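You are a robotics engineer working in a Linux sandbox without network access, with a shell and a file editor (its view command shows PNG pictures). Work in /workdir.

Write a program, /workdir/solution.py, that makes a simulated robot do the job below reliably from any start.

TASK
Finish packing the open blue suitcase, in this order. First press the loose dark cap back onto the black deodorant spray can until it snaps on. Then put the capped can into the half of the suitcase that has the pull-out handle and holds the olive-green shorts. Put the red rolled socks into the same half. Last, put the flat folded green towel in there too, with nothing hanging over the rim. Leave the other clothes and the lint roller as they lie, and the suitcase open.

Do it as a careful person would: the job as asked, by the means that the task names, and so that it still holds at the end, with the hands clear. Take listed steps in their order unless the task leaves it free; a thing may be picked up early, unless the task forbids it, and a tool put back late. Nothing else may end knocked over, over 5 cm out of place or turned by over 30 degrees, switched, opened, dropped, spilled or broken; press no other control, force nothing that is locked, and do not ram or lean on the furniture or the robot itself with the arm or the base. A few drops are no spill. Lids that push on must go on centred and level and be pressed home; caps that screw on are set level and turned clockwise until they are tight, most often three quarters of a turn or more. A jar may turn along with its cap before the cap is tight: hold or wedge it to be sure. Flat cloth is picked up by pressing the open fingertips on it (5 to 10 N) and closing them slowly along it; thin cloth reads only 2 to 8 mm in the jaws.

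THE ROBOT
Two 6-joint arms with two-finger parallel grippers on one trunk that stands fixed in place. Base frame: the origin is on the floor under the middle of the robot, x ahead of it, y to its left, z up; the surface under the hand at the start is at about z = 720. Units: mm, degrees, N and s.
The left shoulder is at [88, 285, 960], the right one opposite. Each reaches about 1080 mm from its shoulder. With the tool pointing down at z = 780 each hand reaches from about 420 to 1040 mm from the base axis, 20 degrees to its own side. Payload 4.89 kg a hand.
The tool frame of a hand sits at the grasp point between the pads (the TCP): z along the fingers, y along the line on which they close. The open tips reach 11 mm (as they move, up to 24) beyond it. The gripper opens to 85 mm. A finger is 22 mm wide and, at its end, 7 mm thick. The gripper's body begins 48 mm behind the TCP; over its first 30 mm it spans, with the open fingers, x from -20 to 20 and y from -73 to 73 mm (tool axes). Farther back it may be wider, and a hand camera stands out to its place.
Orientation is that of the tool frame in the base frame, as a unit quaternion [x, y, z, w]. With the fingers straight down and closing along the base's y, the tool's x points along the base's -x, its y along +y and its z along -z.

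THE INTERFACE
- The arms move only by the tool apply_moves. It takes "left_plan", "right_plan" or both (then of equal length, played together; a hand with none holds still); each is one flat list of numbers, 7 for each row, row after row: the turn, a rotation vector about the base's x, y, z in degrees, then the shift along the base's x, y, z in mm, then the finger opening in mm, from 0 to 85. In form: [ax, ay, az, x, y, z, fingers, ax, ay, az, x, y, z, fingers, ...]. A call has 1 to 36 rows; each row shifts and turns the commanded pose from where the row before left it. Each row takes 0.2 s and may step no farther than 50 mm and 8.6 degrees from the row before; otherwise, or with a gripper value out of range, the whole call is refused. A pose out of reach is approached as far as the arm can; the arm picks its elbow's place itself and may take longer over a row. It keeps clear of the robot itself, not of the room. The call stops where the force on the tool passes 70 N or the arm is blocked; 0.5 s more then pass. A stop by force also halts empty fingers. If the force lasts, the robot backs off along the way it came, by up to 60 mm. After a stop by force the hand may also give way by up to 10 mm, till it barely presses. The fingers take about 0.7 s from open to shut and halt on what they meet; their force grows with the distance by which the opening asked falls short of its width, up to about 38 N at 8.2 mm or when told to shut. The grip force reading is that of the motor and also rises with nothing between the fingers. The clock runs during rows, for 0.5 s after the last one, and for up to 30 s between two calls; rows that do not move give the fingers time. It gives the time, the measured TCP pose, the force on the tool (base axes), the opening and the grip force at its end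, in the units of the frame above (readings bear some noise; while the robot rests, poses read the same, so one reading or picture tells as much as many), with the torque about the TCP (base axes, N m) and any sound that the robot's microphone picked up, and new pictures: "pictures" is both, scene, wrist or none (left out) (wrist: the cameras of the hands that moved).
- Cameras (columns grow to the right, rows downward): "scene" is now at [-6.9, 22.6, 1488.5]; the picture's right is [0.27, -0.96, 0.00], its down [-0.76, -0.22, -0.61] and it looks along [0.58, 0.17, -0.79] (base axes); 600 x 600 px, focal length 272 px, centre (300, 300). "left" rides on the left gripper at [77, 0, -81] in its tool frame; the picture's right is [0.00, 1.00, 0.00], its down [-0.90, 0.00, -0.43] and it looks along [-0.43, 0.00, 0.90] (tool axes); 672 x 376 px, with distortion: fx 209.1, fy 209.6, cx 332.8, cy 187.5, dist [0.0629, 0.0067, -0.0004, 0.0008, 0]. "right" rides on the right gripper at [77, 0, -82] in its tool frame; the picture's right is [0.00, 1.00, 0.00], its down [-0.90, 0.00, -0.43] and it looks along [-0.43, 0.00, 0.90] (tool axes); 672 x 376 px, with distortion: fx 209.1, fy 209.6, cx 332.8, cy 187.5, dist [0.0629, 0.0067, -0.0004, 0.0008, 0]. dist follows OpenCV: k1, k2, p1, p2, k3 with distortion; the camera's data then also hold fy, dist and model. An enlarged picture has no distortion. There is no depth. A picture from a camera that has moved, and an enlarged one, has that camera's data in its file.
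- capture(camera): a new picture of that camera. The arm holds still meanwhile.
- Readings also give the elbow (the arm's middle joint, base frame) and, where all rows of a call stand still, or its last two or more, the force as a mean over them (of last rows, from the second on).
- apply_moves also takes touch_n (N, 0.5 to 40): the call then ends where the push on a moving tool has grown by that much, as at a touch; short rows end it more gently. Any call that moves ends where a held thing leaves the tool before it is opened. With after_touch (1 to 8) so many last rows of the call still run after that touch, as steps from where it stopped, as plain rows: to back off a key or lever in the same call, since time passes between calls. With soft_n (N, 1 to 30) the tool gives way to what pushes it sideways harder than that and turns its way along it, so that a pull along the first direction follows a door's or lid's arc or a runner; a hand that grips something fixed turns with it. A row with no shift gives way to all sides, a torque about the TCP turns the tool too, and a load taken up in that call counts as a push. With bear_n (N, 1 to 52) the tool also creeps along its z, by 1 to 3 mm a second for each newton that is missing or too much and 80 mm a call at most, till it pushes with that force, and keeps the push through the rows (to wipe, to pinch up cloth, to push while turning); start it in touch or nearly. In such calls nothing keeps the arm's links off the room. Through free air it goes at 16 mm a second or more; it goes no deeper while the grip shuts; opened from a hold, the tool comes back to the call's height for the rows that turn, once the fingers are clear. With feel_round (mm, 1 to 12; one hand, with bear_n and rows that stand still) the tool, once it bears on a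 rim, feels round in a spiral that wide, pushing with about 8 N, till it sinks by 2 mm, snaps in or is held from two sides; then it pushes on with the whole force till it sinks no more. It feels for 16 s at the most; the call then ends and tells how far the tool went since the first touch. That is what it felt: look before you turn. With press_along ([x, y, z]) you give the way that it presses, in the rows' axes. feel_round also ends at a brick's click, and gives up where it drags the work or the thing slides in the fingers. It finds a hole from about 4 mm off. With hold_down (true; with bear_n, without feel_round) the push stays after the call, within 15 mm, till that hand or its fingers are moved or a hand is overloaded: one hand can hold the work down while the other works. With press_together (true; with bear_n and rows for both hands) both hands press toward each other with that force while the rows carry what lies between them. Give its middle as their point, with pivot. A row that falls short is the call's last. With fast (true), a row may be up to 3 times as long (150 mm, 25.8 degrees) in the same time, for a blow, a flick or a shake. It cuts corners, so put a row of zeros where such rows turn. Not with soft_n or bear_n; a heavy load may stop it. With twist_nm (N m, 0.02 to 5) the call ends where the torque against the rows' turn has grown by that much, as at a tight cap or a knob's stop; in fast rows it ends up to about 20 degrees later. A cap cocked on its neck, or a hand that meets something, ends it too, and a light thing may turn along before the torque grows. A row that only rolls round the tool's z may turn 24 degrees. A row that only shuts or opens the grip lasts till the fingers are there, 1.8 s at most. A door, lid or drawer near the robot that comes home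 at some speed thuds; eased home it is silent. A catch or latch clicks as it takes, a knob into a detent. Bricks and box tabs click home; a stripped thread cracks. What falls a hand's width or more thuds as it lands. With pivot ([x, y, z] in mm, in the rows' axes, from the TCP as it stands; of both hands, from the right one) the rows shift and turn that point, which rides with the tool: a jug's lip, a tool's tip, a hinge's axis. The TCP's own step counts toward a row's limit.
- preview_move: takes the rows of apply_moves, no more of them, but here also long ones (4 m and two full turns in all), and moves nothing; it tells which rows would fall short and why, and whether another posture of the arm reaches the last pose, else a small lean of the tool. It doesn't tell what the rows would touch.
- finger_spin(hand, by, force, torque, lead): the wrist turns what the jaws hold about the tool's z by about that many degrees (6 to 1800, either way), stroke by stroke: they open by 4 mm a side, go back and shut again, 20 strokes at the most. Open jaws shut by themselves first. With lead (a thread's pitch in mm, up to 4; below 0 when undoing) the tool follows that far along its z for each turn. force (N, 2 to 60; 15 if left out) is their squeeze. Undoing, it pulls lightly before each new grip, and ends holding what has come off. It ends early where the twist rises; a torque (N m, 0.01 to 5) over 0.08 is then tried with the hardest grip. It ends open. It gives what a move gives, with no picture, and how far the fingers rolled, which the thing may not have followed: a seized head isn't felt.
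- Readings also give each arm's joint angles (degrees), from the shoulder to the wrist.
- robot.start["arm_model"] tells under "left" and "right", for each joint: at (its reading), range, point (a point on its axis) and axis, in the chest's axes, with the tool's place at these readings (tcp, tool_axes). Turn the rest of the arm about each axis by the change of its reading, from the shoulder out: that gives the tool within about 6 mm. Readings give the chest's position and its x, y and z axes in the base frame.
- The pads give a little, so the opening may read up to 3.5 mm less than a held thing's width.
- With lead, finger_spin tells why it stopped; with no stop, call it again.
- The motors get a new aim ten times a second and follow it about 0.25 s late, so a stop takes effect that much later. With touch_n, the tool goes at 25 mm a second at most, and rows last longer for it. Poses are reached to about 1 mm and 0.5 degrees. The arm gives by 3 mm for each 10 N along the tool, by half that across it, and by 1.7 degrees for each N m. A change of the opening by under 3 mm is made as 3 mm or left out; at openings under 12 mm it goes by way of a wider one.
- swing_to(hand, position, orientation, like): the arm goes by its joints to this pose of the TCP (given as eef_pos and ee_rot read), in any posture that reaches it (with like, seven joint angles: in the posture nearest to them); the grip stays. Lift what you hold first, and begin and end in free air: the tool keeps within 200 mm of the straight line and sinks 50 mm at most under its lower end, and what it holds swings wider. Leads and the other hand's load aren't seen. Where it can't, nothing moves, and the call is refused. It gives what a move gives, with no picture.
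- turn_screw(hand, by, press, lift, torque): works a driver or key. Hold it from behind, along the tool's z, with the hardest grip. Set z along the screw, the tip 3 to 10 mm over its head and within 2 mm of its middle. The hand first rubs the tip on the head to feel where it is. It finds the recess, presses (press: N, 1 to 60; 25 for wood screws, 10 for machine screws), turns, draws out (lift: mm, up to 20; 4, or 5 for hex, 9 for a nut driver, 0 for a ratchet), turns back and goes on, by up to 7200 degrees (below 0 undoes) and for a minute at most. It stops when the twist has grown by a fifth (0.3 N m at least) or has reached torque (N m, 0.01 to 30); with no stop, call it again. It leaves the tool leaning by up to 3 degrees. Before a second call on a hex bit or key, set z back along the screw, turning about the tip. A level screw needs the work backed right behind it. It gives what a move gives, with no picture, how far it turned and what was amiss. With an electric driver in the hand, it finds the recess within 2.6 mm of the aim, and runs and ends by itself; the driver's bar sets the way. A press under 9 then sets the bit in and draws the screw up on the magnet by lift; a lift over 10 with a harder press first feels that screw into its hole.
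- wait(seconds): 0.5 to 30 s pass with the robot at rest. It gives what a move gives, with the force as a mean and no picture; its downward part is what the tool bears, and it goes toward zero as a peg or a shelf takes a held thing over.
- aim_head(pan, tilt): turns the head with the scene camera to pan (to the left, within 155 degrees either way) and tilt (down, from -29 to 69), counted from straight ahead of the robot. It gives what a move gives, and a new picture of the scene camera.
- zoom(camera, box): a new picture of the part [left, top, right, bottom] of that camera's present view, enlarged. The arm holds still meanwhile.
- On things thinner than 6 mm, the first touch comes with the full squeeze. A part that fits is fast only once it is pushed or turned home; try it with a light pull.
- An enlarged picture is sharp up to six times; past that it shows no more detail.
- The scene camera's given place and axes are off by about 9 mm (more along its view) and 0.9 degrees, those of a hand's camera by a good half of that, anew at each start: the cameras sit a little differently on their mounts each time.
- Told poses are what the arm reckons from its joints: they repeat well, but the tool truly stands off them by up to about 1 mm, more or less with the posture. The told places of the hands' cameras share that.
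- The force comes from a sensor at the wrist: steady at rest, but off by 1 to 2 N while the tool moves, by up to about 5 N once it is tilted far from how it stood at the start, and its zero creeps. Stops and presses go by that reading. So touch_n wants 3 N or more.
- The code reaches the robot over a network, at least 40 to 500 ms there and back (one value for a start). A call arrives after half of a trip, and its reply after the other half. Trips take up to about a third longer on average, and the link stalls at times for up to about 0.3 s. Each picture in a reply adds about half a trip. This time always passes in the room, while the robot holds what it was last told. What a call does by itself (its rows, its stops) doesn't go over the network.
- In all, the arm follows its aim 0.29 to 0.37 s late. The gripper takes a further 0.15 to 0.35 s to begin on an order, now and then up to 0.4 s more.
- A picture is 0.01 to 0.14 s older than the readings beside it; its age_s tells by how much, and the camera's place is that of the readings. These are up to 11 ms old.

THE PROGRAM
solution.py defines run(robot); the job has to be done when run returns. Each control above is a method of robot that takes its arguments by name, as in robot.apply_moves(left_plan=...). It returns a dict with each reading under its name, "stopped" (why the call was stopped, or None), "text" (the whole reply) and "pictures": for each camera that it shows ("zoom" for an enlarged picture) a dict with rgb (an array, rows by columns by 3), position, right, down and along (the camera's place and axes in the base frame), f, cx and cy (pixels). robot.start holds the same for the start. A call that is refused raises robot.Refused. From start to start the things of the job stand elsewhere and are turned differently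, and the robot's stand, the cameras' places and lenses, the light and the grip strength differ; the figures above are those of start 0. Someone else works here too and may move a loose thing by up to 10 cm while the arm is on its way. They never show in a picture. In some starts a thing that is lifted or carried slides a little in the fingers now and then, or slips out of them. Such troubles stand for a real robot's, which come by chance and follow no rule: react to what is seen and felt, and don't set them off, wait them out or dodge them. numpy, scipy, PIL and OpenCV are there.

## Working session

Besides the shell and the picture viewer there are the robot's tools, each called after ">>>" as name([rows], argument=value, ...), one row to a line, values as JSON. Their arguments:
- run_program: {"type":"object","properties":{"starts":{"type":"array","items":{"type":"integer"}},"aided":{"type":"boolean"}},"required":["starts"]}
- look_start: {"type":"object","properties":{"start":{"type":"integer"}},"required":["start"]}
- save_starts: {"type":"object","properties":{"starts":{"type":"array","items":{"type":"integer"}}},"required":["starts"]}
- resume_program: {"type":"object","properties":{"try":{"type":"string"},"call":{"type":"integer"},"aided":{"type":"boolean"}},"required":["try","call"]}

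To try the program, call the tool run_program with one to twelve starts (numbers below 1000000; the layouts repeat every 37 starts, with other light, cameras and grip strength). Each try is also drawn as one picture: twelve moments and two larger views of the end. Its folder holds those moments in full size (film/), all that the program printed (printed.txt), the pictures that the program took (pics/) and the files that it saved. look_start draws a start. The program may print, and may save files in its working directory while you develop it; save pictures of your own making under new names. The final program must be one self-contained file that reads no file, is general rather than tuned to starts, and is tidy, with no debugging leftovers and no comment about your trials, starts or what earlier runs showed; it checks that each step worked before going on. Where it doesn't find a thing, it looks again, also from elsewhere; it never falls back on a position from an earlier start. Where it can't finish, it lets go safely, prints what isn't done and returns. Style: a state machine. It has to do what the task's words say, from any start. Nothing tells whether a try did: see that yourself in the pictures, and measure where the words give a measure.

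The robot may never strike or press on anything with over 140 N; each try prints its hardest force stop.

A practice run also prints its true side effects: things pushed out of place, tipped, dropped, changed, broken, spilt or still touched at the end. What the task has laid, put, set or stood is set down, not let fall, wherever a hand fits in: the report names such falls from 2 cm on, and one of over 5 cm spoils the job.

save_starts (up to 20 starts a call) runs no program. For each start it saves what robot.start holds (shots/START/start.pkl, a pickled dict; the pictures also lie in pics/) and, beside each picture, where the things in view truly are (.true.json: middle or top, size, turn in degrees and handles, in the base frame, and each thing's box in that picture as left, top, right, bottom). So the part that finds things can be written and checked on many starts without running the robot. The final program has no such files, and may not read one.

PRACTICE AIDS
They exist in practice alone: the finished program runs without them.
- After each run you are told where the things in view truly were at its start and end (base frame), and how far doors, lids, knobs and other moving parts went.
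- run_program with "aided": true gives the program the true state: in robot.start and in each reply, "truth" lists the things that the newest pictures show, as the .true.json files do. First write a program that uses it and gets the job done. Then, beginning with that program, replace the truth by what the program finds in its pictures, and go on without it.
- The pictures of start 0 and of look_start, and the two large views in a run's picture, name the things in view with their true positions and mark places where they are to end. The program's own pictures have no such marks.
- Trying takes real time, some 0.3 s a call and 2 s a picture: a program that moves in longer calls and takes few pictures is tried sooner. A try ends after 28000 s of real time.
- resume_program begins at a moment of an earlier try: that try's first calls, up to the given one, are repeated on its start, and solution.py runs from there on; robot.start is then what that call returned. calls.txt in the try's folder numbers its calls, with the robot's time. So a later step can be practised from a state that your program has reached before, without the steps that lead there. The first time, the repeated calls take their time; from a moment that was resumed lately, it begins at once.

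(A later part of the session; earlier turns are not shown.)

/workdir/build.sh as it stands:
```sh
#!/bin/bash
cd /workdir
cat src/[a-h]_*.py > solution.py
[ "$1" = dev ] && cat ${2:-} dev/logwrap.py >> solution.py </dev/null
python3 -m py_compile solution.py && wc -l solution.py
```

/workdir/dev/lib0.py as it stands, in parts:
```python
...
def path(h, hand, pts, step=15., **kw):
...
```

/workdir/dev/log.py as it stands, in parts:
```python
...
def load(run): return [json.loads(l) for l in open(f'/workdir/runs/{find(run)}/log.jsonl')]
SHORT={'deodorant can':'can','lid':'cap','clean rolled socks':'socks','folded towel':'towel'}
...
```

>>> run_program(starts=[0,2,4], aided=true)

```text
start 0: the program ran to its end; ended at 333 s after 147 calls; force stops 0; side effects: none; picture: runs/023_start0/film.png
truly, at the start (base frame, mm): deodorant can middle [242.0, 136.0, 797.0], turned -142.0 degrees; suitcase middle [511.0, -134.0, 780.0], turned -90.0 degrees; clean rolled socks middle [700.0, 120.0, 748.0]; folded towel middle [352.0, 650.0, 725.0], its own corners [[457.0, 801.0, 723.0], [449.0, 799.0, 729.0], [450.0, 501.0, 728.0], [453.0, 503.0, 723.0]], 53% lying open; baggage label middle [528.0, 67.0, 816.0], its own corners [[497.0, 66.0, 794.0], [568.0, 69.0, 798.0], [537.0, 67.0, 829.0], [514.0, 67.0, 835.0]], 24% lying open; suitcase pull handle middle [407.0, -148.0, 734.0], slid to 0.0 (shut 0.0, open 400.0); olive shorts middle [331.0, -106.0, 770.0], its own corners (two of the hem, then the upper outer ends) [[258.0, 11.0, 792.0], [258.0, -207.0, 756.0], [416.0, -184.0, 747.0], [373.0, 26.0, 747.0]], the middle of its top edge [374.0, -105.0, 747.0], 27% lying open; back left castor middle [802.0, 11.0, 754.0], turned to 2.2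 degrees (shut 0.0, open 360.0); back left wheel middle [822.0, 1.0, 754.0], turned to -0.0 degrees (shut 0.0, open 360.0); lid middle [350.0, 110.0, 741.0], turned -90.0 degrees; dirt-bike t-shirt middle [539.0, 327.0, 726.0], its own corners (two of the hem, then the upper outer ends) [[229.0, 272.0, 731.0], [228.0, 269.0, 727.0], [728.0, 295.0, 725.0], [708.0, 422.0, 732.0]], the middle of its top edge [808.0, 373.0, 722.0], 51% lying open; grey lint roller roll middle [532.0, 213.0, 748.0], turned to -0.7 degrees (shut 0.0, open 360.0)
truly, at the end (base frame, mm): deodorant can middle [679.0, -160.0, 770.0], turned 0.0 degrees; suitcase middle [511.0, -134.0, 780.0], turned -90.0 degrees; clean rolled socks middle [692.0, -15.0, 774.0]; folded towel middle [538.0, -134.0, 757.0], its own corners [[639.0, -13.0, 749.0], [626.0, 10.0, 749.0], [624.0, -213.0, 752.0], [624.0, -241.0, 749.0]], 45% lying open; lock-side suitcase hook middle [355.0, -760.0, 815.0], turned to 90.0 degrees (shut 0.0, open 90.0); suitcase lid middle [512.0, -553.0, 750.0], turned to 180.0 degrees (shut 0.0, open 180.0); wheel-side suitcase hook middle [710.0, -760.0, 815.0], turned to 90.0 degrees (shut 0.0, open 90.0)
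truly, parts that move: suitcase pull handle slides from 0 (shut) to 400 (open) mm: 0 at the start, 0 to 0 on the way, 0 at the end; back left castor turns from 0 (shut) to 360 (open) degrees: 2.2 at the start, 2.2 to 2.4 on the way, 2.4 at the end; back left wheel turns from 0 (shut) to 360 (open) degrees: -0 at the start, -0 to -0 on the way, -0 at the end; grey lint roller roll turns from 0 (shut) to 360 (open) degrees: -0.7 at the start, -7.1 to -0.7 on the way, -6.9 at the end; suitcase lid turns from 0 (shut) to 180 (open) degrees: 180 at the start, 180 to 180 on the way, 180 at the end; pull handle release button slides from 0 (shut) to 4 (open) mm: -0 at the start, -0 to -0 on the way, -0 at the end; first lock dial turns from 0 (shut) to 324 (open) degrees: 144 at the start, 144 to 144 on the way, 144 at the end; second lock dial turns from 0 (shut) to 324 (open) degrees: 72 at the start, 72 to 72 on the way, 72 at the end
MESS lay_cap 39
end inspect t 332.5 calls 148 cpu 18

start 2: the program ran to its end; ended at 347 s after 150 calls; force stops 0; side effects: none; picture: runs/023_start2/film.png
truly, at the start (base frame, mm): deodorant can middle [329.0, 92.0, 797.0], turned 165.0 degrees; suitcase middle [611.0, -184.0, 780.0], turned -90.0 degrees; clean rolled socks middle [800.0, 70.0, 748.0]; folded towel middle [452.0, 600.0, 725.0], its own corners [[557.0, 751.0, 723.0], [549.0, 749.0, 729.0], [550.0, 451.0, 728.0], [553.0, 453.0, 723.0]], 53% lying open; baggage label middle [628.0, 17.0, 816.0], its own corners [[597.0, 16.0, 794.0], [668.0, 19.0, 798.0], [637.0, 17.0, 829.0], [614.0, 17.0, 835.0]], 24% lying open; olive shorts middle [431.0, -156.0, 770.0], its own corners (two of the hem, then the upper outer ends) [[358.0, -39.0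, 792.0], [358.0, -257.0, 756.0], [516.0, -234.0, 747.0], [473.0, -24.0, 747.0]], the middle of its top edge [474.0, -155.0, 747.0], 27% lying open; lint roller middle [555.0, 158.0, 745.0], turned -86.0 degrees; grey lint roller roll middle [632.0, 163.0, 748.0], turned to -0.7 degrees (shut 0.0, open 360.0); first lock dial middle [428.0, 2.0, 782.0], turned to 144.0 degrees (shut 0.0, open 324.0); suitcase pull handle middle [507.0, -198.0, 734.0], slid to 0.0 (shut 0.0, open 400.0); lid middle [450.0, 60.0, 741.0], turned -90.0 degrees; dirt-bike t-shirt middle [639.0, 277.0, 726.0], its own corners (two of the hem, then the upper outer ends) [[329.0, 222.0, 731.0], [328.0, 219.0, 727.0], [828.0, 245.0, 725.0], [808.0, 371.0, 732.0]], the middle of its top edge [908.0, 323.0, 722.0], 51% lying open; pull handle release button middle [325.0, -198.0, 734.0], slid to -0.0 (shut 0.0, open 4.0)
truly, at the end (base frame, mm): deodorant can middle [771.0, -214.0, 770.0], turned 0.0 degrees; suitcase middle [611.0, -184.0, 780.0], turned -90.0 degrees; clean rolled socks middle [776.0, -72.0, 774.0]; folded towel middle [623.0, -181.0, 759.0], its own corners [[696.0, -147.0, 749.0], [737.0, -41.0, 749.0], [739.0, -262.0, 749.0], [572.0, -250.0, 748.0]], 43% lying open; lock-side suitcase hook middle [455.0, -810.0, 815.0], turned to 90.0 degrees (shut 0.0, open 90.0); suitcase lid middle [612.0, -603.0, 750.0], turned to 180.0 degrees (shut 0.0, open 180.0)
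truly, parts that move: grey lint roller roll turns from 0 (shut) to 360 (open) degrees: -0.7 at the start, -0.7 to 2 on the way, 0.7 at the end; first lock dial turns from 0 (shut) to 324 (open) degrees: 144 at the start, 144 to 144 on the way, 144 at the end; suitcase pull handle slides from 0 (shut) to 400 (open) mm: 0 at the start, 0 to 0 on the way, 0 at the end; pull handle release button slides from 0 (shut) to 4 (open) mm: -0 at the start, -0 to -0 on the way, -0 at the end; suitcase lid turns from 0 (shut) to 180 (open) degrees: 180 at the start, 180 to 180 on the way, 180 at the end; second lock dial turns from 0 (shut) to 324 (open) degrees: 72 at the start, 72 to 72 on the way, 72 at the end; third lock dial turns from 0 (shut) to 324 (open) degrees: 252 at the start, 252 to 252 on the way, 252 at the end; back left wheel turns from 0 (shut) to 360 (open) degrees: -0 at the start, -0 to -0 on the way, -0 at the end
MESS lay_cap 40
end inspect t 347.3 calls 151 cpu 19

start 4: the program ran to its end; ended at 282 s after 131 calls; force stops 0; side effects: none; picture: runs/023_start4/film.png
truly, at the start (base frame, mm): deodorant can middle [327.0, 133.0, 797.0], turned -107.0 degrees; suitcase middle [612.0, -134.0, 780.0], turned -90.0 degrees; clean rolled socks middle [800.0, 120.0, 748.0]; folded towel middle [452.0, 650.0, 725.0], its own corners [[557.0, 802.0, 723.0], [549.0, 799.0, 729.0], [550.0, 501.0, 728.0], [553.0, 503.0, 723.0]], 53% lying open; baggage label middle [628.0, 68.0, 816.0], its own corners [[597.0, 67.0, 794.0], [668.0, 69.0, 798.0], [637.0, 68.0, 829.0], [614.0, 67.0, 835.0]], 24% lying open; olive shorts middle [431.0, -106.0, 770.0], its own corners (two of the hem, then the upper outer ends) [[358.0, 11.0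, 792.0], [358.0, -207.0, 756.0], [516.0, -184.0, 747.0], [473.0, 26.0, 747.0]], the middle of its top edge [474.0, -105.0, 747.0], 27% lying open; third lock dial middle [457.0, 52.0, 782.0], turned to 252.0 degrees (shut 0.0, open 324.0); second lock dial middle [442.0, 52.0, 782.0], turned to 72.0 degrees (shut 0.0, open 324.0); suitcase pull handle middle [507.0, -148.0, 734.0], slid to 0.0 (shut 0.0, open 400.0); first lock dial middle [428.0, 52.0, 782.0], turned to 144.0 degrees (shut 0.0, open 324.0); dirt-bike t-shirt middle [639.0, 327.0, 726.0], its own corners (two of the hem, then the upper outer ends) [[329.0, 272.0, 731.0], [328.0, 269.0, 727.0], [828.0, 295.0, 725.0], [808.0, 422.0, 732.0]], the middle of its top edge [908.0, 374.0, 722.0], 51% lying open; lid middle [450.0, 110.0, 741.0], turned -90.0 degrees; grey lint roller roll middle [632.0, 213.0, 748.0], turned to -0.7 degrees (shut 0.0, open 360.0); pull handle release button middle [325.0, -148.0, 734.0], slid to -0.0 (shut 0.0, open 4.0)
truly, at the end (base frame, mm): deodorant can middle [791.0, -159.0, 770.0], turned -180.0 degrees; suitcase middle [612.0, -134.0, 780.0], turned -90.0 degrees; clean rolled socks middle [792.0, -14.0, 774.0]; folded towel middle [653.0, -139.0, 758.0], its own corners [[752.0, -38.0, 749.0], [731.0, 31.0, 750.0], [722.0, -243.0, 781.0], [714.0, -238.0, 749.0]], 46% lying open; lock-side suitcase hook middle [455.0, -760.0, 815.0], turned to 90.0 degrees (shut 0.0, open 90.0); suitcase lid middle [612.0, -553.0, 750.0], turned to 180.0 degrees (shut 0.0, open 180.0)
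truly, parts that move: third lock dial turns from 0 (shut) to 324 (open) degrees: 252 at the start, 252 to 252 on the way, 252 at the end; second lock dial turns from 0 (shut) to 324 (open) degrees: 72 at the start, 72 to 72 on the way, 72 at the end; suitcase pull handle slides from 0 (shut) to 400 (open) mm: 0 at the start, 0 to 0 on the way, 0 at the end; first lock dial turns from 0 (shut) to 324 (open) degrees: 144 at the start, 144 to 144 on the way, 144 at the end; grey lint roller roll turns from 0 (shut) to 360 (open) degrees: -0.7 at the start, -2 to 0.6 on the way, -2 at the end; pull handle release button slides from 0 (shut) to 4 (open) mm: -0 at the start, -0 to -0 on the way, -0 at the end; suitcase lid turns from 0 (shut) to 180 (open) degrees: 180 at the start, 180 to 180 on the way, 180 at the end; back left castor turns from 0 (shut) to 360 (open) degrees: 2.2 at the start, 2.2 to 2.3 on the way, 2.3 at the end
MESS lay_cap 42
end inspect t 281.9 calls 132 cpu 14
```

```bash
cd /workdir; for s in 0 2 4; do echo == $s; python3 - <<E
import sys; sys.path.insert(0,'dev')
import log
last=None
for d in log.load('023_start$s'):
    if d['state']!=last:
        last=d['state']; T={log.SHORT.get(t['name']):t for t in d.get('truth') or []}
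        print(d['n'],last,(T['cap']['centre'],T['cap']['tilt']) if 'cap' in T else '',end=' | ')
print()
E
done; python3 dev/log.py 023_start0 39 75 cap | cut -c1-230
```

```text
== 0
0  ([350.0, 110.0, 741.0], 0) | 1 survey ([350.0, 110.0, 741.0], 0) | 23 turn_cap  | 40 size_up ([455.0, 123.0, 744.0], 90) | 44 turn_cap  | 61 size_up ([395.0, 127.0, 741.0], 0) | 65 probe_cap ([395.0, 127.0, 741.0], 0) | 69 take_cap ([395.0, 127.0, 741.0], 0) | 77 seat_cap ([287.0, 124.0, 958.0], 14) | 84 press_cap ([241.0, 135.0, 864.0], 0) | 90 size_up ([241.0, 135.0, 864.0], 0) | 92 pack_can ([241.0, 135.0, 864.0], 0) | 107 pack_socks  | 126 take_towel  | 140 lay_towel ([679.0, -93.0, 770.0], 90) | 145 inspect ([679.0, -93.0, 770.0], 90) | 
== 2
0  ([450.0, 60.0, 741.0], 0) | 1 survey ([450.0, 60.0, 741.0], 0) | 23 turn_cap  | 41 size_up ([550.0, 72.0, 744.0], 90) | 45 turn_cap  | 62 size_up  | 66 probe_cap ([617.0, 443.0, 741.0], 0) | 70 take_cap ([618.0, 443.0, 741.0], 0) | 78 seat_cap ([376.0, 79.0, 960.0], 0) | 86 press_cap ([329.0, 91.0, 865.0], 0) | 94 size_up ([329.0, 92.0, 864.0], 0) | 96 pack_can ([329.0, 92.0, 864.0], 0) | 111 pack_socks  | 130 take_towel  | 143 lay_towel ([771.0, -147.0, 770.0], 90) | 148 inspect ([771.0, -147.0, 770.0], 90) | 
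== 4
0  ([450.0, 110.0, 741.0], 0) | 1 survey ([450.0, 110.0, 741.0], 0) | 23 turn_cap  | 43 size_up ([502.0, 98.0, 741.0], 0) | 47 probe_cap ([502.0, 98.0, 741.0], 0) | 51 take_cap ([502.0, 98.0, 741.0], 0) | 59 seat_cap ([371.0, 122.0, 961.0], 26) | 66 press_cap ([328.0, 133.0, 865.0], 0) | 75 size_up ([328.0, 133.0, 864.0], 0) | 77 pack_can ([328.0, 133.0, 864.0], 0) | 92 pack_socks  | 111 take_towel  | 124 lay_towel ([791.0, -91.0, 770.0], 90) | 129 inspect ([791.0, -91.0, 770.0], 90) | 
39 zoom left cap[455,123,744]t90
     > best 0.50 0.38 ; best 0.74 0.74 ; spot cap left cap [453.8, 122.2, 744.0] -90 err [-1.2, -0.8, 0.0]
40 83.5 size_up  [282.8,160.0,967.0] Fz 0.4 w 85.1  cap[455,123,744]t90
41 zoom left cap[455,123,744]t90
     > best 0.82 0.32 ; spot can left bare [240.9, 137.3, 797.0] up err [-1.1, 1.3, 0.0]
42 85.8 size_up  [489.2,155.3,968.7] Fz 0.4 w 85.1  cap[455,123,744]t90
43 zoom left cap[455,123,744]t90
     > best 0.54 0.39 ; best 0.75 0.64 ; spot cap left cap [454.0, 122.8, 744.0] 90 err [-1.0, -0.2, 0.0]
44 90.7 turn_cap  [429.4,640.3,1098.9] Fz -0.3 w 85.1  
45 zoom scene 
     > plan left o62.0 sl68.0 room -28 z [-0.0, 0.37, -0.93] goal [394.0, 122.0, 742.0] ; plan left o62.0 sl60.0 room 20 z [0.0, -0.5, -0.87] goal [394.0, 122.0, 742.0]
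46 94.6 turn_cap  [453.4,155.0,929.7] Fz 1.3 w 61.9  cap[455,123,744]t90
47 zoom left cap[455,123,744]t90
     > best 0.67 ; check cap 0.7 cap [453.3, 122.8, 744.0] 93 err [-1.7, -0.2, 0.0]
48 99.4 turn_cap touch=4.0 [454.0,157.2,838.2] Fz 1.4 w 61.9  cap[455,123,744]t90
49 zoom left cap[455,123,744]t90
     > best 0.56 ; check cap 1.5 cap [454.4, 121.8, 744.0] 92 err [-0.6, -1.2, 0.0]
50 104.2 turn_cap touch=4.0 [453.9,124.6,751.0] Fz 1.3 w 61.9  cap[455,123,744]t90
51 105.7 turn_cap  [454.0,124.6,751.1] Fz 1.7 w 47.1  cap[454,123,744]t90
52 107.8 turn_cap touch=8.0 [453.7,124.7,786.3] Fz 0.5 w 47.1  cap[454,123,779]t90
53 109.7 turn_cap  [453.3,125.0,959.3] Fz 0.6 w 47.1  cap[454,123,952]t90
54 115.0 turn_cap  [453.9,125.1,954.5] Fz 2.0 w 47.1  cap[452,118,952]t1
55 116.9 turn_cap  [396.5,127.5,845.3] Fz 2.5 w 47.1  cap[394,120,843]t1
56 121.9 turn_cap touch=4.5 [396.6,128.0,749.8] Fz 4.7 w 47.1 stopped in row 22 (left h cap[394,121,748]t2
57 123.2 turn_cap  [396.4,128.5,749.7] Fz 5.7 w 62.3  cap[395,127,741]t0
58 125.9 turn_cap  [413.3,176.9,954.7] Fz 1.7 w 62.3  cap[395,127,741]t0
59 129.0 turn_cap  [440.6,133.4,968.2] Fz 0.2 w 85.1  cap[395,127,741]t0
60 zoom left cap[395,127,741]t0
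     > best 0.84 0.38 ; spot cap left cap [393.3, 127.4, 741.5] up err [-1.7, 0.4, 0.5]
61 130.9 size_up  [287.3,136.3,967.5] Fz 0.3 w 85.1  cap[395,127,741]t0
62 zoom left cap[395,127,741]t0
     > best 0.84 0.49 ; spot can left bare [241.2, 137.0, 797.0] up err [-0.8, 1.0, 0.0]
63 133.1 size_up  [440.7,138.8,967.9] Fz 0.4 w 85.1  cap[395,127,741]t0
64 zoom left cap[395,127,741]t0
     > best 0.84 0.35 ; spot cap left cap [393.6, 127.3, 741.5] up err [-1.4, 0.3, 0.5] ; plan left o0.0 sl0.0 room 25 z [0.0, 0.0, -1.0] goal [394.0, 127.0, 787.0]
65 137.8 probe_cap  [392.2,128.0,822.2] Fz 0.7 w 0.0  cap[395,127,741]t0
66 138.7 probe_cap  [392.5,128.0,822.4] Fz 0.7 w 0.0  cap[395,127,741]t0
67 141.6 probe_cap touch=3.5 [392.8,126.6,786.3] Fz 2.1 w 0.0 stopped in row 12 (left h cap[395,127,741]t0
68 142.9 probe_cap  [393.0,126.6,846.7] Fz -0.2 w 0.0  cap[395,127,741]t0
     > plan left o62.0 sl-14.0 room 20 z [0.04, -0.24, -0.97] goal [394.0, 127.0, 742.0]
69 145.2 take_cap  [390.5,141.3,929.9] Fz 1.1 w 61.6  cap[395,127,741]t0
70 zoom left cap[395,127,741]t0
     > best 0.66 0.27 ; check cap 2.2 cap [393.9, 129.4, 741.5] up err [-1.1, 2.4, 0.5]
71 149.9 take_cap touch=4.0 [391.3,140.9,842.7] Fz 1.2 w 61.6  cap[395,127,741]t0
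72 zoom left cap[395,127,741]t0
     > best 0.56 0.31 ; check cap 1.5 cap [392.7, 128.4, 741.5] up err [-2.3, 1.4, 0.5]
73 154.8 take_cap touch=4.0 [392.9,127.9,750.0] Fz 1.3 w 61.6  cap[395,127,741]t0
74 156.5 take_cap  [393.0,128.0,750.2] Fz 1.3 w 47.5  cap[394,127,741]t0
75 158.6 take_cap touch=8.0 [393.0,128.3,785.5] Fz 0.0 w 47.5  cap[394,127,777]t0
```

View /workdir/runs/023_start2/film.png

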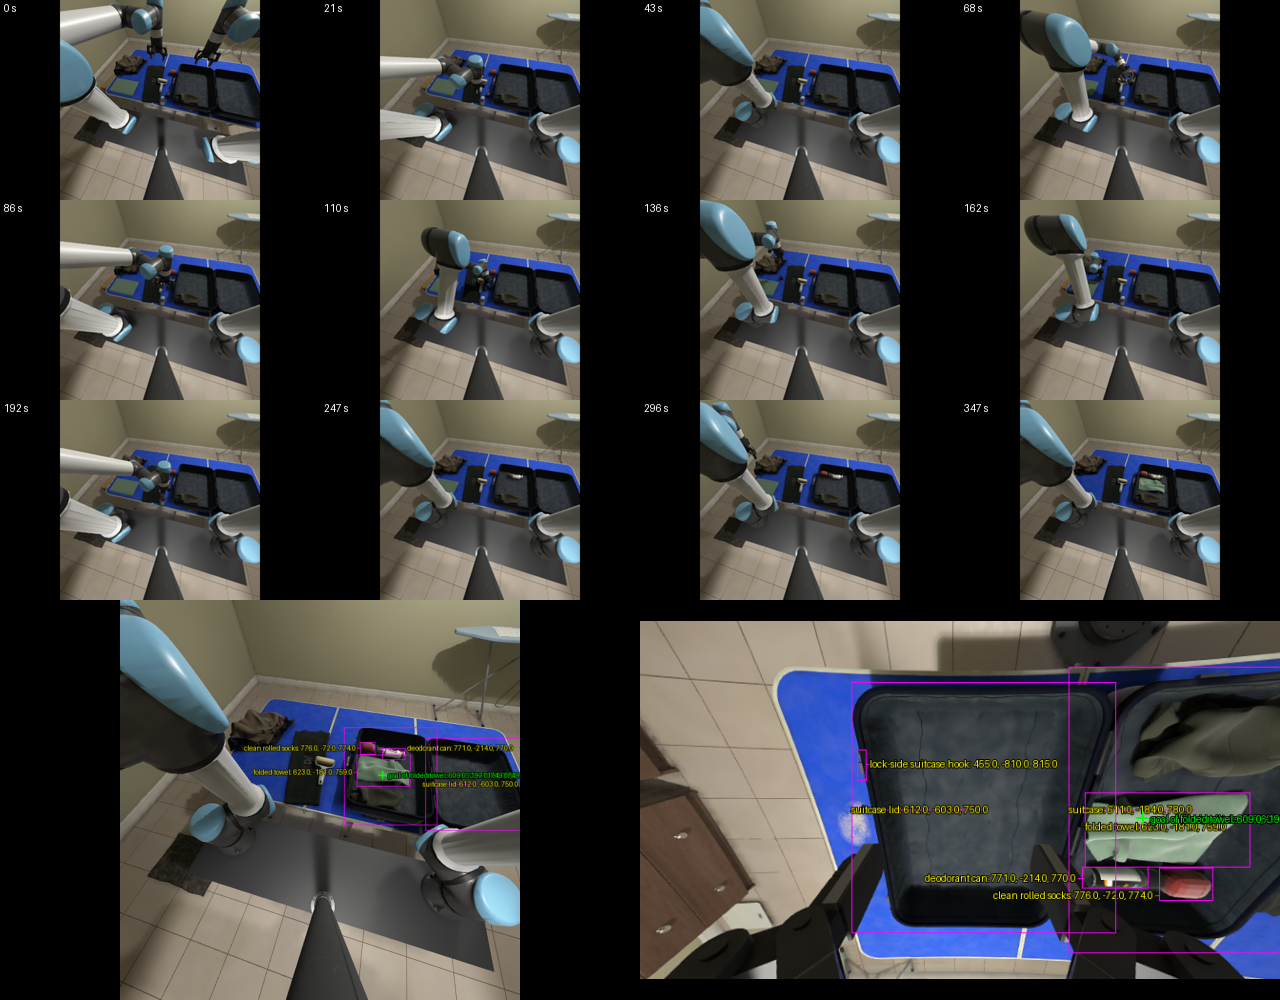

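```bash
cd /workdir; ./build.sh dev; rm -rf tmp/src_023; cp -r src tmp/src_023; df -h /workdir | tail -1
```

```text
1471 solution.py
/dev/vda        252G  2.9G   79G   4% /
```

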